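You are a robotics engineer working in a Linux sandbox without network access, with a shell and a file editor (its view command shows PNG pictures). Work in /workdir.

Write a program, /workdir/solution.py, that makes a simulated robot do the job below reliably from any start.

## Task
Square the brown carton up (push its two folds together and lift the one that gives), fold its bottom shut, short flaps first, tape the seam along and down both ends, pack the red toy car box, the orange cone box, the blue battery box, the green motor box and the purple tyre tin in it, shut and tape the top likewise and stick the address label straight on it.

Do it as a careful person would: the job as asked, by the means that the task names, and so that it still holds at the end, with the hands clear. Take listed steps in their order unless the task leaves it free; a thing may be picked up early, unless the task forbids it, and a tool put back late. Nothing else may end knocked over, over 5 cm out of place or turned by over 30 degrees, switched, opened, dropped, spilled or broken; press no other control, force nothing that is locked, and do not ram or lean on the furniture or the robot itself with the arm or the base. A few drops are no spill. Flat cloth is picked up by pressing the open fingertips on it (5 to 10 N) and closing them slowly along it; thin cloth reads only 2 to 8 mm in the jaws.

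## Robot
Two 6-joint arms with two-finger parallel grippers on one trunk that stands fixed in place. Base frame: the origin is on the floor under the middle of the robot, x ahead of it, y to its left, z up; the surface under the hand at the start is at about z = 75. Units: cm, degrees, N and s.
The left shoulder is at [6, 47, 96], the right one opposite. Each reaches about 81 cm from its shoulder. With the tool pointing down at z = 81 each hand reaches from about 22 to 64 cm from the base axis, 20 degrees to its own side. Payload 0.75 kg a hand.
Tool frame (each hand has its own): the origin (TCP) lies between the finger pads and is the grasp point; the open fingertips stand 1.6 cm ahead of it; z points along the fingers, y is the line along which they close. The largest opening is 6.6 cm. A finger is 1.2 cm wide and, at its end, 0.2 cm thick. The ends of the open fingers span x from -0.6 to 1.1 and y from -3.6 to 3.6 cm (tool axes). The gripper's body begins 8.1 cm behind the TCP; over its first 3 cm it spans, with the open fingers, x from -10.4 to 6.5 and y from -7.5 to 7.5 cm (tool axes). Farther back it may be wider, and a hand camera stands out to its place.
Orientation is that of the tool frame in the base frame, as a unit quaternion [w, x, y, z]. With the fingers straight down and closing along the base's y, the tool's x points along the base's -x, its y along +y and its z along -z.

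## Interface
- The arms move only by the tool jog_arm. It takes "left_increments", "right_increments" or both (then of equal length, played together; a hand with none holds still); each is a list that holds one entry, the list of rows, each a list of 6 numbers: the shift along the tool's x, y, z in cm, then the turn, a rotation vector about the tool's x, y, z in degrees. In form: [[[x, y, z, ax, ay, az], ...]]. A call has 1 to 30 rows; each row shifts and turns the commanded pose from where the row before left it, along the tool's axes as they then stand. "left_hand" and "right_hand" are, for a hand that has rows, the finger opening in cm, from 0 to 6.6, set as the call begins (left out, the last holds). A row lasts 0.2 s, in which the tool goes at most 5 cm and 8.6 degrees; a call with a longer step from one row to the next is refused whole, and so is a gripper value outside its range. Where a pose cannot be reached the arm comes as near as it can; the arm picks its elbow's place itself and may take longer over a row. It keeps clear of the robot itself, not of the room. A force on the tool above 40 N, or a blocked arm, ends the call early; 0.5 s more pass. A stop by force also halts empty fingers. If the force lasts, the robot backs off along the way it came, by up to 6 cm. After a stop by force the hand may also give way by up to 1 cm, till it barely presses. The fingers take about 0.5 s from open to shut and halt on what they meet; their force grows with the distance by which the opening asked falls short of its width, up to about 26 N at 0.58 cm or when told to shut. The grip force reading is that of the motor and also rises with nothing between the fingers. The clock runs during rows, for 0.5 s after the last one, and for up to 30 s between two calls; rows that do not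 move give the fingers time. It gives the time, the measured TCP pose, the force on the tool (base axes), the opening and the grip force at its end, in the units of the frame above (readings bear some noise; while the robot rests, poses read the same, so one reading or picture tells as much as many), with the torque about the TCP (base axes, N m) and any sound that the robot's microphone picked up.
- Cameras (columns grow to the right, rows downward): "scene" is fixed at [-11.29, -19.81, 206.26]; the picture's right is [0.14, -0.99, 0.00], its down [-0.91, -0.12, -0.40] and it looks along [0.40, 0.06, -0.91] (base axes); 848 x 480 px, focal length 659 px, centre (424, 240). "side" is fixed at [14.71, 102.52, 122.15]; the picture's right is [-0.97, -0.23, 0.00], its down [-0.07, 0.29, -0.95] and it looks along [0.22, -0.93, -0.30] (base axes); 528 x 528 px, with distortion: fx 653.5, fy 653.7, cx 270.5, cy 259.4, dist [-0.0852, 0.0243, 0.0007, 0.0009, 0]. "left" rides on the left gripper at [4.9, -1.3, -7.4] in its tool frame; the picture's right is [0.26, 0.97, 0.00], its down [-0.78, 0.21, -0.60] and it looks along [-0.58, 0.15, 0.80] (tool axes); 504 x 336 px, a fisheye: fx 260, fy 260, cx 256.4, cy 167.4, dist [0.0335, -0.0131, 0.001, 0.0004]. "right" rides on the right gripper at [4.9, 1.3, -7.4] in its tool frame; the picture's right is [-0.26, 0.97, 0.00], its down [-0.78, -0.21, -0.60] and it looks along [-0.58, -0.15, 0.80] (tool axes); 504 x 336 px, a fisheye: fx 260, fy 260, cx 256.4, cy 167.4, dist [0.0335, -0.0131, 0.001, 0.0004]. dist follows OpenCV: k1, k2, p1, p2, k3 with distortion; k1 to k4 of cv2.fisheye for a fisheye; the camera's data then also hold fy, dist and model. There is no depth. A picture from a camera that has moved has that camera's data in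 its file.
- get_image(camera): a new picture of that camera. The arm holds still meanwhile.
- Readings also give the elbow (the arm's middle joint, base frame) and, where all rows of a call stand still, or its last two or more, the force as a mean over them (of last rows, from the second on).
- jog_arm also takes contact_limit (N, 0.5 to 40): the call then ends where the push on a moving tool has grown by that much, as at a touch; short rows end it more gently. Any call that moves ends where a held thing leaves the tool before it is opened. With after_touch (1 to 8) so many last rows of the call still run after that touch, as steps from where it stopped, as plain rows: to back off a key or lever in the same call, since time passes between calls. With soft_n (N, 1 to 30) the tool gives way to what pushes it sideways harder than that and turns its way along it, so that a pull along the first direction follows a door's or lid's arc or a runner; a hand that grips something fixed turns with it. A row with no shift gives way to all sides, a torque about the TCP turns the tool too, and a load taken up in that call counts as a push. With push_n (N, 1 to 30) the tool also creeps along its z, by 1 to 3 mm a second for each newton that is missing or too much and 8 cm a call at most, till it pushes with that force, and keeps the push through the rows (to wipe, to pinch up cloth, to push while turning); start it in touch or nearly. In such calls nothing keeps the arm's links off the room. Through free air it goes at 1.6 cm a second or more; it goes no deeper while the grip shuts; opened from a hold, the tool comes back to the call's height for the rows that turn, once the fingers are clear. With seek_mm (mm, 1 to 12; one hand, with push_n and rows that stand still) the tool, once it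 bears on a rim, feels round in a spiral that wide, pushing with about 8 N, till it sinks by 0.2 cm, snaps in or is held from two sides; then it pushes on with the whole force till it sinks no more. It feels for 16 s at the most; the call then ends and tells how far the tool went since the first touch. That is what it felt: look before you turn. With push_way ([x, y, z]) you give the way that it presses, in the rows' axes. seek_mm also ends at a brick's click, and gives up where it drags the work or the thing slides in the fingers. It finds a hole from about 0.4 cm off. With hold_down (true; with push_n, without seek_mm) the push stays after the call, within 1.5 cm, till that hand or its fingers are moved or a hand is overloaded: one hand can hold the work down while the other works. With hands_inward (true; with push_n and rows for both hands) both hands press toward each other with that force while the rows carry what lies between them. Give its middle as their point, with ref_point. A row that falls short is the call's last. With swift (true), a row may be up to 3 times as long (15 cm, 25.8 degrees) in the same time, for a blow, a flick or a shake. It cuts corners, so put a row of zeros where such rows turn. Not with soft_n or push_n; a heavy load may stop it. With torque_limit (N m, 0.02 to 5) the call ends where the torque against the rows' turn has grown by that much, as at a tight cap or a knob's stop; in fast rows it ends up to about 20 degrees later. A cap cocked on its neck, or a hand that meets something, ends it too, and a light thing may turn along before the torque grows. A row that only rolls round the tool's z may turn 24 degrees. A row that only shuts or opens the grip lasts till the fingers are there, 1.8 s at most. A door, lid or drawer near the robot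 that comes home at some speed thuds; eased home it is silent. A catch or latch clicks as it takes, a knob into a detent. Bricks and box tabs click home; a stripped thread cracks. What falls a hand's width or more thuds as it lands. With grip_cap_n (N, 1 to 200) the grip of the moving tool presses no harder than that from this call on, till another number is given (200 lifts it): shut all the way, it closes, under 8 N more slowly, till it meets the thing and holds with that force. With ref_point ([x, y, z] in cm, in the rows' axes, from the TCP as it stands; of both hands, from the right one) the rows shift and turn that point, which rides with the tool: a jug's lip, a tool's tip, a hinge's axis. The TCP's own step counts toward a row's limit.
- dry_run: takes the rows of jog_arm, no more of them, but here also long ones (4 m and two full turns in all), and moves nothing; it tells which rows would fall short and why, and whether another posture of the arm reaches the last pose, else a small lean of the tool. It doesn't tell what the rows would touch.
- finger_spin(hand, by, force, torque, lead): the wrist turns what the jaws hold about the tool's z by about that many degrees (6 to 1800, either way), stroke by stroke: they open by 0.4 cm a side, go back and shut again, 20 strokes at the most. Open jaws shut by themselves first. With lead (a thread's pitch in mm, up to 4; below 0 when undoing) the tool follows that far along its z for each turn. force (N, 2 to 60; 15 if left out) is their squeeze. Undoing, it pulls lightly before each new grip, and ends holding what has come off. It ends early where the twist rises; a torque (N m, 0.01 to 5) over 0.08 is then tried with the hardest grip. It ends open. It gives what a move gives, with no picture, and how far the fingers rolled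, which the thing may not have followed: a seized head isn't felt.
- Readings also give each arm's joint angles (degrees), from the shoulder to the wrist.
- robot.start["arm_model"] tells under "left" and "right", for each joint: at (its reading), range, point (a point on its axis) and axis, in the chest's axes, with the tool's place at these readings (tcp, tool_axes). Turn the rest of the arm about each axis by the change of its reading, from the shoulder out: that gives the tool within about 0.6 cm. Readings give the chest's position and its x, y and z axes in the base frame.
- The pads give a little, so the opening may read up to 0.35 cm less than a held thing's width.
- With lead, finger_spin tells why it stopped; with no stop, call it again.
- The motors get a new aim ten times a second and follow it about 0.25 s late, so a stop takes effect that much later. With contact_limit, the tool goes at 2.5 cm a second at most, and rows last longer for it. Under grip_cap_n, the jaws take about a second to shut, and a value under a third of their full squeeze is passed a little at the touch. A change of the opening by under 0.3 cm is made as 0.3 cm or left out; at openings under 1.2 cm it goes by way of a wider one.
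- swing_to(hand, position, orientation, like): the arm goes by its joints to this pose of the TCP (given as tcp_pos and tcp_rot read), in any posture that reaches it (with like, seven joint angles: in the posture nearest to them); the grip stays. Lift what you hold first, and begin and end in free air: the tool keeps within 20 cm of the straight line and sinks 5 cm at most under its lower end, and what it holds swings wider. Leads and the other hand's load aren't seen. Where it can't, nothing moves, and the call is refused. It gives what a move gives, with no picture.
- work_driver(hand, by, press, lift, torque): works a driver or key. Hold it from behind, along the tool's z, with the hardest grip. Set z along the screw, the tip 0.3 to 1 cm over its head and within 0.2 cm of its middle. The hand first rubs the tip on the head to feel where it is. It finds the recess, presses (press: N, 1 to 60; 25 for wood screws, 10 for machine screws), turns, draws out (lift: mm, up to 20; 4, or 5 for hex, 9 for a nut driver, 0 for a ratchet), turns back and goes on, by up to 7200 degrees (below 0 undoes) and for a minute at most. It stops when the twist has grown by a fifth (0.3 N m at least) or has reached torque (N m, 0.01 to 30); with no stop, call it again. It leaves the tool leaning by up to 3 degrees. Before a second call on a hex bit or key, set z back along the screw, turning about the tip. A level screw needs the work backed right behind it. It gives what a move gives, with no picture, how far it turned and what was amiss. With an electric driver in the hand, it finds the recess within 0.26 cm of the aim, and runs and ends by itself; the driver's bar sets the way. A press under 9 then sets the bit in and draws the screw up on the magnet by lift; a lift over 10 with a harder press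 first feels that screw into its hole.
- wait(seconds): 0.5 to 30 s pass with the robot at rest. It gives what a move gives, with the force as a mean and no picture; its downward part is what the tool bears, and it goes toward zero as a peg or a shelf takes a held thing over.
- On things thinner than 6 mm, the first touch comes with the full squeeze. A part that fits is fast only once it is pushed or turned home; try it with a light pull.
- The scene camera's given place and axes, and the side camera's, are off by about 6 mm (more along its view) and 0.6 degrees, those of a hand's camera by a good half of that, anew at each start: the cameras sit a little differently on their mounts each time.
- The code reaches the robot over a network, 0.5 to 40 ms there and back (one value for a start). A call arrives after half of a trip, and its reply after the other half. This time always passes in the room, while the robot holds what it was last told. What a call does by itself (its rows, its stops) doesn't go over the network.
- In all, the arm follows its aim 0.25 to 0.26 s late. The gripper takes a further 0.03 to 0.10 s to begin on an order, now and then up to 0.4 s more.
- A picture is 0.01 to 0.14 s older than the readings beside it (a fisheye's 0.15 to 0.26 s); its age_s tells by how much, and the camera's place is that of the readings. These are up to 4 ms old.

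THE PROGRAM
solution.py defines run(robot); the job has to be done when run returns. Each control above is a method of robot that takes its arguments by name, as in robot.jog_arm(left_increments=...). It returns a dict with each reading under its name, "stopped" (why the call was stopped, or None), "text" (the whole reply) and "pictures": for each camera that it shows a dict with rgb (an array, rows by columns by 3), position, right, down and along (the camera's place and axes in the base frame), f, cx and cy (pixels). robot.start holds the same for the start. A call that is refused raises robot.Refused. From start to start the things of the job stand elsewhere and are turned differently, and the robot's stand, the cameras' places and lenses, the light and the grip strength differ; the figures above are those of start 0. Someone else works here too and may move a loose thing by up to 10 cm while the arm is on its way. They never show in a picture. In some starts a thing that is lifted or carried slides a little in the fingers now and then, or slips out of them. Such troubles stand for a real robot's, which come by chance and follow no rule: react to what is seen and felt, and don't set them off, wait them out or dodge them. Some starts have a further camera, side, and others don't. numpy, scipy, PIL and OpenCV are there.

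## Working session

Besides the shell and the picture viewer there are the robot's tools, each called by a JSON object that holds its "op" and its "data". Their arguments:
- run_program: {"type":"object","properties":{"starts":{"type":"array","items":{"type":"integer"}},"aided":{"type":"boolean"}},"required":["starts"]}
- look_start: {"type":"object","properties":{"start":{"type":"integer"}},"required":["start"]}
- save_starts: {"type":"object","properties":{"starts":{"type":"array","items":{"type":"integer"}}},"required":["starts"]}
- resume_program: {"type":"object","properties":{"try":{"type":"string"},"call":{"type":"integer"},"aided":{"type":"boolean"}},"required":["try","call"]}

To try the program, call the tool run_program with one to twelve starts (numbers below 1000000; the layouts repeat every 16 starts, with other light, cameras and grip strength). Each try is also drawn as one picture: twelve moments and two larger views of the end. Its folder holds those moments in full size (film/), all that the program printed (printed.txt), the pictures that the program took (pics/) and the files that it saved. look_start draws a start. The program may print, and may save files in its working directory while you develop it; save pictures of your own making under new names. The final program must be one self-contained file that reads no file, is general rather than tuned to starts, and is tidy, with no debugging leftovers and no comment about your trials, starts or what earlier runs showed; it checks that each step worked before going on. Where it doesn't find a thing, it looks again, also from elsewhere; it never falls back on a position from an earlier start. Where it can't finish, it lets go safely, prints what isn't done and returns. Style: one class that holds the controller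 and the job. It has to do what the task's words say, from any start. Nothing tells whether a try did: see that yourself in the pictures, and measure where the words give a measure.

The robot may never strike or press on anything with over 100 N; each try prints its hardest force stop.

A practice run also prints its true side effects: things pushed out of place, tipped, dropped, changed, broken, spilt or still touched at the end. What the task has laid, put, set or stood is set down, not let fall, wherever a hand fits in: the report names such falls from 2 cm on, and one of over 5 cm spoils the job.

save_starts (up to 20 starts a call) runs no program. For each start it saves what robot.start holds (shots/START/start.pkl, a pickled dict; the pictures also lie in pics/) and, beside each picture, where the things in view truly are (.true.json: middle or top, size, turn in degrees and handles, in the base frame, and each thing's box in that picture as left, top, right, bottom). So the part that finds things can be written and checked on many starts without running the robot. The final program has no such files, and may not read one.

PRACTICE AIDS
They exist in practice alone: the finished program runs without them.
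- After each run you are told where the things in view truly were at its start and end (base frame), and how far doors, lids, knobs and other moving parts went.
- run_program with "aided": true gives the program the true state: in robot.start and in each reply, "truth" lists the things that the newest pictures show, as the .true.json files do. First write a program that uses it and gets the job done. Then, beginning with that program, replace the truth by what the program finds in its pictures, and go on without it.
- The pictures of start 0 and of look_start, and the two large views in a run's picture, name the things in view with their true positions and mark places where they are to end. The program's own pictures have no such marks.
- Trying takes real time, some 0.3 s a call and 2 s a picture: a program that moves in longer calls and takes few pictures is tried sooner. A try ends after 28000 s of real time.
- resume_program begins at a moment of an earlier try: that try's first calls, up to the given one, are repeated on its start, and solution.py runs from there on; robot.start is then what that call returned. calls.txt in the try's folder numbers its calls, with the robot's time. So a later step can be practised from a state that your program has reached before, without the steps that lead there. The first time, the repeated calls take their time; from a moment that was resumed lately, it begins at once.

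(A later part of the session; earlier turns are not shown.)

```bash
cd /workdir; cat p/30_square.py p/33_carry.py p/35_flaps.py
```

```text
    # ------------------------------------------------------------ the carton's state

    def note(self, axes, upper, lower):
        """Takes the carton to stand with these axes, turned by its heading, and with its flaps at these angles."""
        self.attitude, self.upper, self.lower = axes, upper, lower
        self.looks['carton'] = 'brown', resting(panels(axes, upper, lower))

    def body(self, place=None, axes=None):
        """The pose of the carton's middle, as it is or as it would rest at a place with these axes."""
        middle, level = spot(self.place['carton'] if place is None else place)
        axes = self.attitude if axes is None else axes
        return middle - panels(axes, self.upper, self.lower)[..., 2].min() * Z, level @ axes

    def at(self, along, across, high):
        """The point so far along the carton's seam, across it and above its upper short flaps' hinges."""
        middle, axes = self.body()
        return middle + axes @ vec(along, across, RIM + high)

    def over_carton(self, place):
        """Whether a place lies within the upright carton's walls."""
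        middle, axes = self.body()
        return np.all(np.abs((spot(place)[0] - middle) @ axes)[:2] < (11.3, 7.8))

    def finger(self, point, axes, across=0.0):
        """The pose for a fingertip at such a point, with tool axes given in the carton's."""
        return tip_at(self.at(*point), self.body()[1] @ axes, across)

    def stand_back(self):
        """Takes the hands to where their cameras see the carton from its sides; gives all cameras' pictures."""
        target = spot(self.place['carton'])[0] + 8 * Z
        self.travel(**{hand: easiest(hand, [self.viewpoint(hand, target, pointing(-azimuth * SIDE[hand], dip), 40)
                                            for dip in (42, 55) for azimuth in (90, 105)]) for hand in SIDE},
                    left_hand=6.6, right_hand=6.6)
        return [self.look(name) for name in ('scene', *SIDE)]

    def find_carton(self):
        """Finds the opened carton from above and from its sides; gives the angle between its walls.

        After it has been carried, it may stand as was meant or have fallen back to how it stood before.
        """
        views = self.stand_back()
        if self.former:
            guises = (self.attitude, self.upper, self.lower), self.former
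            found = [match(views, ('brown', resting(panels(*guise))), self.place['carton'], 18, 85) for guise in guises]
            self.say('guises', *[np.append(*result[:2]) for result in found], cams=())
            best = int(found[1][1] > found[0][1])
            self.note(*guises[best])
            self.place['carton'], self.former = found[best][0], None
        views = self.seek('carton', views)
        figures, score, share = fit(views, 'brown', lambda at: within(at, resting(panels(self.attitude, self.upper, self.lower, at[3]))),
                                    np.append(self.place['carton'], 88), vec(0.4, 0.4, 2, 3))
        self.place['carton'] = figures[:3]
        self.say('square', figures, score, share, cams=())
        return figures[3]

    # ------------------------------------------------------------ squaring the carton

    def stop_pose(self, place, along, inward, high, lean=26):
        """The left hand's pose with its shut fingers at the flat carton's left fold."""
        return tip_at(within(place, (along, 19.2 - inward, high + 0.25)), turn(Z, place[2]) @ pointing(-90, 90 - lean, 180))

    def lift_pose(self, place, along, inward, high, lean=14):
        """The right hand's pose with the pad of its outer finger at the flat carton's right fold."""
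        return tip_at(within(place, (along, inward - 18.5, high)), turn(Z, place[2]) @ turn(X, lean) @ DOWN, -3.3)

    def make_room(self):
        """Slides the flat carton to where it lies straight and both its folds can be got at."""
        sheet = block((-12.7, -18.6, 0.5), (12.7, 18.6, 0.5))

        def merit(place):
            hands = [hand_points(self.stop_pose(place, -3, -1, 0.3), 0), hand_points(self.lift_pose(place, -3, -1.5, 0.3))]
            return (3 * min(self.room(np.vstack([within(place, sheet), *hands]), 'carton'), 2) - 0.3 * abs(place[2])
                    - 0.2 * abs(place[0] - near) - max(near - place[0], 0) - 0.1 * abs(place[1] + 17))

        near = max(42, self.place['table'][0] + 13)
        for _ in range(4):
            above = self.viewpoint('right', spot(self.place['tape gun'])[0] - 8 * X, pointing(45, 70), 40)
            self.travel(right=above)
            views = [self.look('scene'), self.look('right')]
            self.seek('tape gun', views)
            self.seek('carton', views)
            now = self.place['carton']
            best = max((vec(near + x, y, angle) for x in (0, 2) for y in range(-30, -5) for angle in (-8, 0, 8)), key=merit)
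            if merit(now) > merit(best) - 1.5:
                return
            press = [tip_at(within(place, (-2, -4, 1)), turn(Z, place[2]) @ DOWN) for place in np.linspace(now, best, 6)]
            self.travel(right=shifted(press[0], 2 * Z), right_hand=6.6)
            sink = -(self.touch('right', press[0]) + 1.0) * Z
            self.move(right=[shifted(pose, sink) for pose in press], step=0.8, angle=3, touching=['right'])
            self.move(right=shifted(press[-1], 5 * Z), step=1)

    def square_up(self):
        """Pushes the two folds together, lifts the right one and takes it over till the walls stand square."""
        for height in (0.8, 0.65, 0.95, 0.5, 0.8):
            self.make_room()
            if self.raise_fold(self.place['carton'], height):
                return
        raise RuntimeError('the carton does not open')

    def raise_fold(self, place, height):
        """One go at it, with the right fingertip so high against its fold; tells whether the carton gave."""
        def left(inward, high, lean=26):
            return self.stop_pose(place, -3, inward, high + level['left'], lean)

        def right(inward, high, lean=14):
            return self.lift_pose(place, -3, inward, high + level['right'], lean)

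        def follow(*angles):
            squeeze = np.interp(angles, (2, 10, 25, 45, 70, 90), (0.5, 2.1, 2.1, 1.2, 0.7, 0.3))
            self.move(left=[left(np.interp(a, (2, 10, 45, 90), (-0.3, 0.6, 0.3, -0.5)), np.interp(a, (60, 78), (-0.3, 3)),
                                 np.interp(a, (60, 82), (26, 36))) for a in angles],
                      right=[right(first + 15 * (1 - cos(a)) + more, height - 0.5 + 15 * sin(a) - np.interp(a, (25, 60), (0, 1.3)),
                                   np.interp(a, (30, 90), (14, 4))) for a, more in zip(angles, squeeze)],
                      step=0.7, touching=SIDE)

        def span():
            return np.linalg.norm(self.tip('left') - self.tip('right', -3.3))

        level = dict.fromkeys(SIDE, 0)
        self.travel(left=left(-1, 4), right=right(-1.5, 4), left_hand=0, right_hand=6.6)
        self.move(left=left(-1, 1.5), right=right(-1.5, 1.5), step=1)
        level['left'], level['right'] = -self.touch('left', left(-1, 0)), -self.touch('right', right(-1.5, 0))
        self.move(left=left(-0.8, 0), right=right(-1.5, height), step=0.5)
        self.move(left=left(-0.3, -0.3), right=right(-0.6, height), step=0.4, touching=SIDE)
        first = self.touch('right', right(-0.6, height), turn(Z, place[2]) @ Y, 3.5, needed=False) - 0.6
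        flat = span()
        self.say('at folds', level, first, flat)
        if first < 2:
            follow(*range(4, 17, 2))
            follow(*range(19, 38, 3))
            self.say('pushed', span() - flat)
        if first >= 2 or not 0.8 < flat - span() < 4.5 or self.lag('right') @ Y > -0.4:
            self.move(left=[left(-0.8, 0)] * 2 + [left(-1, 5)], right=[right(1, 2), right(-1.5, 2), right(-1.5, 5)], step=0.7)
            return False
        follow(*range(40, 62, 3))
        follow(*range(64, 92, 3))
        self.say('arc')
        top = vec(*self.tip('right', 3.3)[:2], TABLE + 15.75 + level['right'])
        self.move(right=pushing(tip_at(top, turn(Z, place[2]) @ turn(X, -4) @ DOWN, 3.3), (0, 3, -19)), angle=2)
        self.move(left=[left(-2, 5, 36), left(-6, 12, 36)], step=1.5)
        self.say('held')
        self.place['carton'] = vec(*within(place, (0, 7.6 + first, 0))[:2], place[2])
        self.note(LYING, OPEN, OPEN)
        return True

    def lock_square(self):
        """Folds in the left short flap, which keeps the walls square."""
        place = self.place['carton']

        def push(angle, out=0.5):
            point = (-4.65 - 5.5 * cos(angle) - out * sin(angle), 11.3 - 5.5 * sin(angle) + out * cos(angle), 8)
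            return tip_at(within(place, point), turn(Z, place[2]) @ pointing(-30, 20))

        self.travel(left=shifted(push(-20), 5 * Y + 4 * Z))
        self.move(left=push(-20))
        self.move(left=[pushing(push(angle), np.interp(angle, (0, 35), (0, 4)) * vec(sin(angle), -cos(angle), 0))
                        for angle in range(-10, 101, 10)], step=1)
        self.say('flap')
        self.move(left=[push(70), push(30, 1.5), shifted(push(-20), 3 * Y + 2 * Z), shifted(push(-20), 5 * Y + 7 * Z)], step=1.5)
        self.move(right=[shifted(self.aim['right'], up * Z) for up in (0, 1, 6)], step=1)
        self.note(LYING, (48, 0, 0, 0), OPEN)


    # ------------------------------------------------------------ moving the carton

    def tray_edge(self):
        return within(self.place['tray'], LOOKS['tray'][1][0])[:, 1].min()

    def bench(self):
        """The place at which both hands can work on the carton's upper end."""
        return vec(np.interp(self.place['table'][0], (15, 23, 31, 37), (36, 41, 41, 46)), min(-12, self.tray_edge() - 13.5), -5)

    def berth(self):
        """The place at which the carton is packed."""
        return vec(self.bench()[0] - 2, min(-19, self.tray_edge() - 27), 0)

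    def course(self, place, tip=0, yaw=0, lift=2.0):
        """The poses by which the carton goes to a place just above the table, tipped forward and turned on the way."""
        poses, start = [], self.place['carton']
        for t in np.linspace(0, 1, 13):
            axes = turn(Z, yaw * np.interp(t, (0.3, 1), (0, 1))) @ turn(Y, tip * np.interp(t, (0, 0.7), (0, 1))) @ self.attitude
            poses.append(shifted(self.body(start + t * (place - start), axes), lift * Z))
        self.place['carton'], self.former = place, (self.attitude, self.upper, self.lower)
        self.note(axes, self.upper, self.lower)
        return poses + [self.body()]

    def carry(self, along, slant, place, **way):
        """Takes the carton to a place by its upper right flap, gripped so far along it with the tool at this slant."""
        grasp = turn(Y, -slant) @ DOWN

        def on_flap(body, back=0.0):
            return body[0] + body[1] @ (vec(along, -7.7, 10.6) - back * grasp[:, 2]), body[1] @ grasp

        self.travel(right=shifted(on_flap(self.body(), 6), 1.5 * Z), right_hand=6.6)
        self.confirm('carton')
        self.move(right=[shifted(on_flap(self.body(), 1.5), 1.0 * Z), on_flap(self.body())], step=1.5)
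        self.grip('right', 0, touching=['right'], grip_cap_n=200)
        self.say('taken', self.opening('right'))
        require(0.12 < self.opening('right') < 0.8, 'the flap is not between the fingers')
        self.move(right=[on_flap(body) for body in self.course(place, **way)], step=1.5, angle=5, touching=['right'])
        self.say('carried', self.opening('right'))
        self.grip('right', 4)
        self.move(right=on_flap(self.body(), 6))
        self.find_carton()

    def upright(self):
        return self.attitude[2, 2] > 0.5

    def bring(self, place):
        """Takes the upright carton to a place, unless it is about there."""
        def there():
            return apart(self.place['carton'], place) < 4.5 and abs(self.place['carton'][2] - place[2]) < 13

        if not there():
            self.carry(0, 10, place, lift=0.2 if self.lower == SHUT else 2)
        require(there(), 'the carton has not come to its place')

    def stand_up(self):
        """Stands the lying carton on its far end, with its seam away from the robot."""
        if not self.upright():
            self.carry(1, 20, self.bench(), tip=90, yaw=-90)
        require(self.upright(), 'the carton has not stood up')

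    def tip_forward(self):
        """Takes the carton between both hands and sets it on its far wall."""
        def clasping(bodies, gap, force=0):
            return {hand: [pushing(tip_at(middle + axes @ vec(1.2 * side - 3.4, side * (7.85 + gap), 0.5),
                                          axes @ pointing(-90 * side, 0, -10 * side)), -side * force * axes[:, 1])
                           for middle, axes in bodies] for hand, side in SIDE.items()}

        self.travel(**{hand: shifted(poses[0], 4 * Z) for hand, poses in clasping([self.body()], 4).items()}, left_hand=6.6, right_hand=6.6)
        self.confirm('carton')
        self.move(**clasping([self.body()], 1.5), step=1.5)
        for gap in np.arange(0.6, -2.5, -0.4):
            self.move(**clasping([self.body()], gap), step=0.5, touching=SIDE)
            held = (self.lag('left') - self.lag('right'))[1]
            if held > 1:
                break
        require(held > 1, 'the carton is not between the hands')
        gap += held / 2
        self.move(**clasping([self.body()], gap, 7), step=0.5)
        self.say('clasped', gap, held)
        course = self.course(self.place['carton'] * (1, 1, 0), tip=90)
        leaving = clasping([self.body()], gap), clasping([self.body()], 4)
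        self.note(turn(Y, -90), OPEN, SHUT)
        self.move(**clasping(course, gap, 7), step=1, angle=4)
        self.say('tipped')
        self.move(**leaving[0], step=0.5, touching=SIDE)
        self.move(**leaving[1], step=1)
        self.find_carton()

    def turn_over(self):
        """Sets the carton on its far wall and then on its taped end, at the place for packing."""
        if self.upper == SHUT:
            self.tip_forward()
        if not self.upright():
            self.carry(2, -12, self.berth(), tip=90)
        require(self.upright() and self.lower == SHUT, 'the carton has not turned over')

    # ------------------------------------------------------------ folding an end shut

    def on_near_flap(self, angle, off=0.0):
        """The left hand's pose with its shut fingers on the near short flap at this angle, or so far off it."""
        radius, out = np.interp(angle, (30, 100), (5.2, 3.9)), 0.3 + off
        pose = self.finger((-11.3 + radius * sin(angle) - out * cos(angle), np.interp(angle, (80, 102), (-1, 1)),
                            radius * cos(angle) + out * sin(angle)), pointing(-25, 42, -60))
        force = 0 if off else np.interp(angle, (0, 35), (0, 4))
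        return pushing(pose, self.body()[1] @ (force * vec(cos(angle), 0, -sin(angle))))

    def on_far_flap(self, angle, radius=None, off=0.0):
        """The right hand's pose with the farther of its open fingers on the far short flap at this angle, or so far off it."""
        radius, lean = radius or np.interp(angle, (30, 95), (5.5, 6.6)), np.interp(angle, (20, 90), (28, 12))
        pose = self.finger((11.3 - radius * sin(angle) + (0.3 + off) * cos(angle), -1,
                            radius * cos(angle) + (0.2 + off) * sin(angle)), turn(X, lean) @ WEDGE, 3.3)
        force = 0 if off else np.interp(angle - self.upper[0], (0, 35, 105), (0, 26, 38)) / radius
        return pushing(pose, self.body()[1] @ (force * vec(-cos(angle), 0, -sin(angle))))

    def wedging(self, along, high, force=0):
        """The right hand's pose with its open fingers between the short flaps' edges."""
        return pushing(self.finger((along, -3.6, high), pointing(0, 86, 90)), -force * Z)

    def on_long_flap(self, hand, angle, force=0.0, up=0.0, along=None):
        """The pose with the flank of the shut fingers on the edge of the hand's long flap, bearing down on it."""
        side, level = SIDE[hand], self.body()[1]
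        axes = level @ pointing(-78 * side, np.interp(angle, (55, 85), (15, 26)), 180)
        edge = self.at(along or (-5.5 if hand == 'left' else 0), side * 7.7 * (1 - sin(angle)), 0.45 + 7.7 * cos(angle) + 0.17 * sin(angle) + up)
        return pushing((edge - axes @ vec(-1.2, 0, -0.4), axes), -force * Z)

    def crease(self, hand, first, last):
        """Folds the hand's long flap on between these angles."""
        self.move(**{hand: [self.on_long_flap(hand, angle, np.interp(angle, (35, 60, 85), (8.5, 6, 5.5)))
                            for angle in range(first, last + 1, 5)]}, step=0.7)
        self.say(f'{hand} {last}')
        require(self.lag(hand)[2] < (0.75 if last < 60 else 1.5), f'the {hand} flap is jammed')

    def let_go(self, hand):
        """Lets the hand's long flap come up gently, and leaves it."""
        self.move(**{hand: [self.on_long_flap(hand, angle, np.interp(angle, (45, 80), (0, 4))) for angle in range(80, 34, -5)]
                     + [self.on_long_flap(hand, 20, up=3), shifted(self.on_long_flap(hand, 0, up=6), 4 * SIDE[hand] * Y)]}, step=1.5)

    def fold_short_flaps(self):
        """Folds both short flaps in, and leaves the right hand's open fingers holding them down."""
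        near = [self.on_near_flap(min(angle + max(angle - 50, 0) / 3, 102)) for angle in range(-15, 106, 8)]
        far = [self.on_far_flap(angle) for angle in range(-15, 90, 8)]
        self.travel(left=self.on_near_flap(-25, 3), right=shifted(self.on_far_flap(max(self.upper[0] - 30, -15)), 4.5 * Z),
                    left_hand=0, right_hand=6.6)
        self.confirm('carton')
        if self.upper[0]:       # a creased far flap cannot bear against the near one; pressed down, it pins the carton
            self.move(left=near[0], right=[self.on_far_flap(angle, 3.8) for angle in range(20, 101, 10)], step=1)
            self.say('pinned')
            self.move(left=near, step=1)
            self.say('near')
            self.move(right=[self.on_far_flap(90, 3.8, 1.5), self.on_far_flap(80, 6.2, 2), self.on_far_flap(85, 6.2)], step=1)
        else:
            self.move(left=near, right=far, step=1)
        self.say('short flaps')
        self.note(UPRIGHT, (90, 90, 0, 0), self.lower)
        self.find('carton', [self.look('scene')], 3, 10)
        self.note(UPRIGHT, (55, 55, 0, 0), self.lower)
        self.move(right=[self.wedging(1.6, -0.4, 4), self.wedging(1.0, -1.8, 4)], step=0.7)
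        self.say('far down')
        self.move(right=self.wedging(0, -3, 4), step=0.5)
        self.say('wedge')
        self.move(left=[self.on_near_flap(90, 1.5), self.on_near_flap(30, 5), self.on_near_flap(20, 9)], step=1.5)
        self.say('wedged')

    def fold_shut(self):
        """Folds the upper end's short flaps in and the left flap over them, which keeps them down; then the right flap."""
        if not self.upper[2]:
            self.bring(self.bench())
            self.fold_short_flaps()
            self.travel(left=self.on_long_flap('left', 0, up=3))
            self.move(left=self.on_long_flap('left', 0), step=1)
            self.crease('left', 0, 40)
            self.move(right=[self.wedging(0, -2), self.wedging(0, 11), shifted(self.wedging(0, 15), -7 * Y)], step=2)
            self.crease('left', 45, 85)
            self.note(UPRIGHT, (90, 90, 42, 0), self.lower)
            self.let_go('left')
            self.find_carton()
        self.travel(right=self.on_long_flap('right', 0, up=3), right_hand=0)
        self.confirm('carton')
        self.move(right=self.on_long_flap('right', 0), step=1)
        self.crease('right', 0, 85)
        self.note(UPRIGHT, AJAR, self.lower)
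        self.let_go('right')
        self.find_carton()

    def on_face(self, angle, off=0.0):
        """The right hand's pose with its shut fingertips on the creased right flap at this angle, or so far off it."""
        out, force = 0.65 + off, 0 if off else np.interp(angle, (40, 90), (0, 8))
        pose = self.finger((5.5, 5 * sin(angle) - out * cos(angle) - 7.7, 0.45 + 5 * cos(angle) + out * sin(angle)),
                           pointing(80, 55, 180))
        return pushing(pose, self.body()[1] @ (force * vec(0, cos(angle), -sin(angle))))

    def holding(self, along, across, high, force=0, dip=28):
        """The left hand's pose with its shut fingers laid over the long flaps."""
        return pushing(self.finger((along, across, 1.35 + high), pointing(-80, dip, 180)), -force * Z)

    def hold_shut(self):
        """Closes both long flaps, the right one ahead, and leaves the left hand pressing on their seam."""
        self.travel(left=self.on_long_flap('left', 20, up=3, along=-3), right=self.on_face(20, 3), left_hand=0, right_hand=0)
        self.confirm('carton')
        angles = range(30, 91, 5)
        self.move(left=[self.on_long_flap('left', angle, np.interp(angle, (35, 85), (0, 6)), along=-3) for angle in angles],
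                  right=[self.on_face(min(30 + 1.3 * (angle - 30), 90)) for angle in angles], step=0.7)
        self.say('closed')
        self.move(left=[self.holding(-3, -2.4, 0, 8), self.holding(-3, -2.4, 0, 21)], step=0.5)
        self.move(right=[self.on_face(90, 0.5), self.on_face(90, 3), shifted(self.on_face(90, 7), -12 * Y)], step=2)
        self.say('held')
        self.note(UPRIGHT, SHUT, self.lower)
```

```bash
cd /workdir; cat p/45_pack.py p/50_label.py p/25_cal.py
```

```text
    # ------------------------------------------------------------ packing

    def on_thing(self, name, place, dip, up=0.0, back=0.0, tilt=0.0):
        """The pose round a thing at this place, or so far above and behind; the hand points along the place's heading.

        With a tilt, hand and thing lean about one of the thing's lower edges.
        """
        (_, width, height), (middle, level) = GOODS[name], spot(place)
        edge, axes = -np.sign(tilt) * width / 2 * Y, level @ turn(X, tilt) @ pointing(0, dip)
        point = edge + turn(X, tilt) @ (vec(3.3 - abs(SLOTS[name][1]), 0, height - 0.3) - edge)
        return middle + level @ point + up * Z - back * axes[:, 2], axes

    def ease(self, hand, name, place, dip):
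        """How well the hand can come down round a thing at this place; negative where it cannot."""
        poses = [self.on_thing(name, place, dip, *off) for off in ((0, 0), (1, 10), (8, 0))]
        free = min(leeway(hand, pose) for pose in poses) - 10
        if free < -10:
            return -99
        points = np.vstack([hand_points(pose, min(GOODS[name][1] + 1.6, 6.6)) for pose in poses])
        return min(free, 12, 8 * self.room(points, name, 'tray'))

    def grasps(self, name, place, hands, dips):
        """Ways to take up a thing at this place, as ease, hand, place and dip, the best first."""
        length, width, _ = GOODS[name]
        places = [place + (0, 0, turned) for turned in range(0, 360, 30 if length == width else 180)]
        return sorted(((self.ease(hand, name, place, dip) - dip / 100, hand, place, dip)
                       for place in places for hand in hands for dip in dips), key=lambda grasp: -grasp[0])

    def holds(self, hand):
        return 2.3 < self.opening(hand) < 6.3

    def pick(self, name, hands, dips):
        """Takes a thing up by its sides, in the best of these ways; gives the hand and its dip."""
        width, before = GOODS[name][1], vec(0, 0, 0)
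        for _ in range(4):
            _, hand, place, dip = self.grasps(name, self.place[name], hands, dips)[0]
            self.travel(**{hand: self.on_thing(name, place, dip, 1, 10), hand + '_hand': 6.6})
            if apart(place, before) < 0.8:
                break
            before = place
            self.seek(name, [self.look(hand), self.look('scene')])
        self.move(**{hand: self.on_thing(name, place, dip, 0.5, 3.5), hand + '_hand': min(width + 1.8, 6.6)}, step=2)
        self.move(**{hand: self.on_thing(name, place, dip)}, step=1, touching=[hand])
        require(self.lag(hand)[2] < 1, f'the fingers do not get round the {name}')
        self.grip(hand, 0, touching=[hand], grip_cap_n=200)
        self.say('gripped', name, hand, dip, place, self.opening(hand))
        require(self.holds(hand), f'the {name} is not between the fingers')
        point, axes = self.on_thing(name, place, dip)
        self.load[hand] = (within(place, LOOKS[name][1][0]) - point) @ axes
        self.held[hand] = name, lambda: self.put_by(hand, name, dip)
        del self.place[name]
        self.move(**{hand: self.on_thing(name, place, dip, 6)}, step=1.5)
        return hand, dip

    def put(self, hand, name, place, dip, start, over, tilt=0.0):
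        """Feels down from a height over a place till the thing rests on what is there, lets it go and rises so high."""
        pose = self.on_thing(name, place, dip, start, tilt=tilt)
        self.move(**{hand: pose}, step=1.5)
        sunk = self.touch(hand, pose, most=start + 1.2, needed=False, firm=0.7)
        self.say('down', name, self.opening(hand), start - sunk)
        require(self.holds(hand), f'the {name} has slipped')
        self.grip(hand, min(self.opening(hand) + 1.2, 6.6), touching=[hand])
        self.load[hand], self.place[name] = np.zeros((0, 3)), place
        del self.held[hand]
        self.move(**{hand: [self.on_thing(name, place, dip, up, tilt=tilt) for up in (6, over)]}, step=2)

    def put_by(self, hand, name, dip):
        """Sets the thing down on the table, at a place from which the right hand can take it to the carton."""
        def merit(place):
            worst = min(8 * self.room(within(place, block((-4.5, -4, 0.5), (4.5, 4, 0.5))), 'platform'), self.ease(hand, name, place, dip))
            if worst > 0:
                worst = min(worst, max(self.ease('right', name, place + (0, 0, turned), 61) for turned in (0, 180)))
            return min(worst, 9) - 0.1 * apart(place, middle)

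        edge = self.place['table'][0]
        middle = vec(max(38, edge + 8), self.place['carton'][1] + 20)
        place = max((vec(*(middle + (x, y)), angle) for x in (-8, -4, 0, 4, 8) for y in (-4, -1, 2, 5) for angle in range(0, 360, 30)
                     if middle[0] + x > edge + 6), key=merit)
        self.say('relay', place, merit(place), cams=())
        self.travel(**{hand: self.on_thing(name, place, dip, 7)})
        self.put(hand, name, place, dip, 2, 7)

    def stow(self, name):
        """Takes a thing to its slot in the carton; the hand leans so that its body keeps clear of the end walls."""
        self.find_carton()
        self.bring(self.berth())
        self.park('left')
        self.pick(name, ['right'], [61])
        along, across = SLOTS[name]
        slot = vec(*self.at(along, across, 0)[:2], self.place['carton'][2] + 90 * np.sign(across))
        tilt = -6 * np.sign(along * across) * max(abs(along) - 2.8, 0)
        self.travel(right=self.on_thing(name, slot, 61, 20.5, tilt=tilt))
        self.confirm('carton')
        self.put('right', name, slot, 61, 5, 20.5, tilt)
        self.travel(right=self.vantage('right', self.at(0, 0, -8), Z, 32), right_hand=6.6)
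        self.seek(name, [self.look('right')], 8, 30)

    def pack(self, name):
        """Puts a thing in the carton with the right hand; where that cannot get at it, it is first set beside the carton."""
        self.park()
        overview = self.look('scene')
        overview['clear'] *= unhidden(overview, [within(self.place['tape gun'], points) for points in BULK['tape gun']])
        for other in GOODS.keys() & self.place.keys() - {name}:
            self.find(other, [overview])
        self.seek(name, [overview], 12, 90)
        if not self.over_carton(self.place[name]):
            if self.grasps(name, self.place[name], ['right'], [61])[0][0] < 3:
                hand, dip = self.pick(name, SIDE, (61, 75, 90))
                self.put_by(hand, name, dip)
            self.stow(name)
        require(self.over_carton(self.place[name]), f'the {name} is not in the carton')
        del self.place[name]

    # ------------------------------------------------------------ the label

    def pinching(self, place, along, high, dip, back=0.0):
        """The left hand's pose, so far behind a point over a label's place, for a label that dips away from it."""
        axes = spot(place)[1] @ turn(Y, dip) @ pointing(-13, 0, 90)
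        return tip_at(within(place, (along, 0, high)) - back * axes[:, 2], axes)

    def take_label(self):
        """Pinches the label's overhang and peels it off the feeder."""
        self.seek('label', [self.look('scene')])
        place = self.place['label']
        self.travel(left=shifted(self.pinching(place, -4.4, 7.9, 18, 6), 3 * Z), left_hand=3.2)
        self.move(left=[self.pinching(place, -4.4, 7.9, 18, back) for back in (4, 0)], step=1)
        self.grip('left', 0, touching=['left'], grip_cap_n=200)
        self.say('pinched', self.opening('left'))
        self.move(left=[self.pinching(place, along, high, dip) for along, high, dip in
                        ((-4.3, 9.4, 20), (-4, 12, 22), (-2.8, 16, 20), (-3.5, 19.5, 15))], step=0.7)

    def sight_label(self, place, along, high):
        """Where the label would come to lie that the hand holds over this place."""
        def model(at):
            return [within(at, [(along + x, y, high + z) for x, z in ends for y in (-3.8, 3.8)])
                    for ends in zip(curve(at[3]), curve(at[3])[1:])]

        def curve(droop):
            dips = 15 + droop * vec(0, 0.6, 0.9, 1)
            return np.cumsum([(-1.3 * cos(15), 1.3 * sin(15)), *zip(2.85 * cos(dips), -2.85 * sin(dips))], axis=0)

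        seen = self.look('scene')
        at, _, share = fit([seen], 'white', model, np.append(place, 25), vec(0.5, 0.5, 3, 5))
        self.say('label', at, at[:3] - place, share)
        require(share > 0.5, 'the label is not in the hand')
        return at[:3]

    def dabbing(self, place, along, across, up=0.0):
        """The right hand's pose with its fingertips pressing on the label at this place, or so far above."""
        pose = tip_at(within(place, (along, across, 10.8 + up)), spot(place)[1] @ pointing(85, 65, 180))
        return pushing(pose, (0 if up else -9) * Z)

    def lay_label(self):
        """Lays the label along the seam, its far end first, and presses it on before letting it go."""
        self.find('carton', [self.look('scene')])
        goal = vec(*self.at(0, 2.5, 0)[:2], self.place['carton'][2])
        self.move(left=self.pinching(goal, -3.4, 19.5, 15))
        place = 2 * goal - self.sight_label(goal, -3.4, 19.5)
        self.move(left=self.pinching(place, -3.4, 19.5, 15))
        self.travel(right=self.dabbing(goal, 3, -14, 6), right_hand=1.8)
        self.move(left=[self.pinching(place, *where) for where in ((-3.4, 16, 15), (-3.7, 14.5, 15), (-4.1, 13, 15), (-4.2, 12.2, 18))],
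                  step=0.5)
        self.say('laid', self.label_truth(), cams=())
        self.move(right=[self.dabbing(goal, 3.9, 0, 3), self.dabbing(goal, 3.9, 0, 0.5), self.dabbing(goal, 3.9, 0),
                         self.dabbing(goal, 3.9, 0, 1.5), self.dabbing(goal, 1, 0, 1.5), self.dabbing(goal, 1, 0)], step=1)
        self.say('pinned', self.label_truth(), cams=())
        self.move(left=[self.pinching(place, -4.2, 12.5, 18)] * 4, left_hand=1.3)
        self.say('opened', self.label_truth(), cams=())
        self.move(left=[self.pinching(place, -7, 12.5, 18), self.pinching(place, -9, 14, 18, 2)], step=0.5)
        self.say('left', self.label_truth(), cams=())
        self.move(right=self.dabbing(goal, 1, 0, 3), step=1)

    def label_on_carton(self):
        """The label's place on the carton's top, or None."""
        self.park()
        views = [self.look('scene')]
        self.find('carton', views)
        place, _, share = match(views, ('white', [slab(11.4, 7.6, 10.7, 10.9)]), self.place['carton'], 6, 35)
        self.say('on carton', place, place - self.place['carton'], share, self.label_truth(), cams=())
        return place if share > 0.6 and self.over_carton(place) else None

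    def stick_label(self):
        """Sticks the label on the carton's top and presses it down all over."""
        if self.label_on_carton() is None:
            self.take_label()
            self.lay_label()
        place = self.label_on_carton()
        require(place is not None, 'the label is not on the carton')
        self.travel(right=self.dabbing(place, 0, 0, 3), right_hand=1.8)
        for along, across in [(along, across) for along in (0, -3.9, 3.9) for across in (0, -2.6, 2.6)]:
            self.move(right=[self.dabbing(place, along, across, up) for up in (2.2, 0, 0, 0, 2.2)], step=1)
        place = self.label_on_carton()
        require(place is not None and abs(place[2] - self.place['carton'][2]) < 8, 'the label is not straight on the carton')
    # ------------------------------------------------------------ finding things

    def find(self, name, views, reach=12, turned=20):
        """Looks for a thing around its place in these pictures; tells whether it shows there."""
        place, _, share = match(views, self.looks[name], self.place[name], reach, turned)
        if share > 0.5:
            self.place[name] = place
        return share > 0.5

    def seek(self, name, views, reach=12, turned=20):
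        """Finds a thing in these pictures, or else farther off and from elsewhere; gives the pictures that showed it."""
        for toward in ((0, 0, 1), (-1, 0, 1), (0, 1, 1), (0, -1, 1), None):
            if self.find(name, views, reach, turned):
                return views
            require(toward, f'the {name} is not to be seen')
            hand, reach, turned = 'left' if self.place[name][1] > -5 else 'right', np.maximum(reach, 20), max(turned, 45)
            self.park()
            views = [self.look('scene')]
            self.travel(**{hand: self.vantage(hand, spot(self.place[name])[0], unit(toward), 45), hand + '_hand': 6.6})
            views.append(self.look(hand))

    def confirm(self, name):
        """Makes sure from above that a thing has not been moved since it was found."""
        views, before = [self.look('scene')], self.place[name]
        colour, solids = self.looks[name]
        place, score, _ = match(views, self.looks[name], before, 12, 14)
        gain = score - agreement(views, colour, [within(before, points) for points in solids])[0]
        self.say('confirm', apart(place, before), gain, cams=())
        if apart(place, before) > 1.5 and gain > 40:
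            self.place[name] = place
            raise RuntimeError(f'the {name} has been moved')

    def take_stock(self, overview):
        """Finds the table's edge and the things of the job."""
        plane = grid(vec(35, -5, TABLE), np.eye(3), (22, 55), 4)
        wood = np.percentile(sample(overview, plane, likeness(overview, 'yellow')), 75, axis=0)
        self.place['table'] = vec(plane[0, np.argmin(np.cumsum(wood - 0.3)), 0], 0, 0)
        for name, middle, reach, turned in (('carton', (45, -15), (20, 30), 45), ('purple tin', (42, 10), (24, 35), 0),
                                            ('label', (55, 5), (22, 35), 40), ('tape gun', (48, -48), (20, 22), 50)):
            self.place[name] = vec(*middle, 0)
            self.seek(name, [overview], reach, turned)
        for name in GOODS:
            self.place[name] = self.place['purple tin']
            self.seek(name, [overview], 22, 90)
        self.place['tray'] = np.mean([self.place[name] for name in GOODS], axis=0) * (1, 1, 0)
        self.seek('tray', [overview], 8, 90)

    def get_bearings(self):
        """Finds the things, and learns where the hands and the cameras truly are."""
        for _ in range(3):
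            self.park()
            self.gains['scene'] = balance([self.look('scene')])
            overview, views = self.look('scene'), []
            self.take_stock(overview)
            amber = cv2.dilate((likeness(overview, 'amber') > 0).astype('uint8'), np.ones((7, 7)))
            self.no_amber = amber * unhidden(overview, [within(self.place['tape gun'], slab(44, 14, 0, 6))]) == 0
            for hand, share, tilts in (
                    ('left', 0.3, ((0, 40, -120), (-60, 60, 0), (-120, 40, -120), (30, 40, 120), (-90, 40, 120), (0, 60, -60))),
                    ('right', 0.7, ((60, 60, 0), (90, 60, -60), (0, 45, 120), (-30, 60, -120), (120, 40, 120), (90, 40, -120)))):
                target = spot((1 - share) * self.place['tray'] + share * self.place['carton'])[0]
                for tilt in tilts:
                    pose = self.viewpoint(hand, target, pointing(*tilt), 34)
                    if leeway(hand, pose) > 4 and self.deficit(hand, pose) < 0:
                        self.travel(**{hand: pose})
                        views.append(self.look(hand))
                self.gains[hand] = balance([seen for seen in views if seen['name'] == hand])
                self.park(hand)
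            if self.calibrate(overview, views):
                return self.take_stock(self.look('scene'))
        raise RuntimeError('the cameras do not agree')

    def calibrate(self, overview, views):
        """Finds the errors of joints and cameras that make the views agree with the overview; tells whether they do."""
        spreads = np.r_[[1.2, 0.6, 0.8, 2.5, 1.6, 0.8] * 2, [0.5, 0.5, 0.8, 0.5, 0.5, 0.5], [0.3] * 12]
        marks = [(pixel(overview, within(self.place[name], point)), within(self.place[name], point), name, half)
                 for name in MARKS for point, half in MARKS[name]]
        first = np.array([mark[1] for mark in marks])

        def arranged(errors):
            parts = (errors * spreads).reshape(5, 6)
            offset, camera_error = dict(zip(SIDE, parts)), dict(zip(('scene', *SIDE), parts[2:]))
            scene, *hands = [self.placed(seen, offset, camera_error) for seen in (overview, *views)]
            rays = (first - overview['position']) @ overview['axes'] @ scene['axes'].T
            return offset, camera_error, scene, hands, cast(scene, scene['position'] + rays, first)

        def misses(errors):
            *_, hands, points = arranged(errors)
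            return np.vstack([pixel(seen, points[list(found)]) - np.reshape(list(found.values()), (-1, 2))
                              for seen, found in zip(hands, sightings)])

        def residuals(errors):
            miss = misses(errors) / tolerance
            square = (miss ** 2).sum(1, keepdims=True) + 1e-9
            return np.append(2 * miss * np.sqrt(np.log1p(square) / square), errors)

        errors = np.zeros(len(spreads))
        for reach, tolerances in ((6, (12, 4)), (2, (2,)), (1, (1.5,))):
            _, _, scene, hands, points = arranged(errors)
            sightings = [{index: at for index, (point, (_, _, name, half)) in enumerate(zip(points, marks))
                          if (at := recognise(scene, seen, point, turn(Z, self.place[name][2]), half, reach)) is not None}
                         for seen in hands]
            for tolerance in tolerances:
                errors = least_squares(residuals, errors, ftol=1e-4).x
        self.offset, self.camera_error = arranged(errors)[:2]
        for hand in SIDE:
            self.aim[hand] = self.pose(hand)
        owners = np.repeat([seen['name'] for seen in views], [len(found) for found in sightings])
        good = np.linalg.norm(misses(errors), axis=1) < 2
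        return all(good[owners == hand].sum() >= max(12, 0.6 * (owners == hand).sum()) for hand in SIDE)
```

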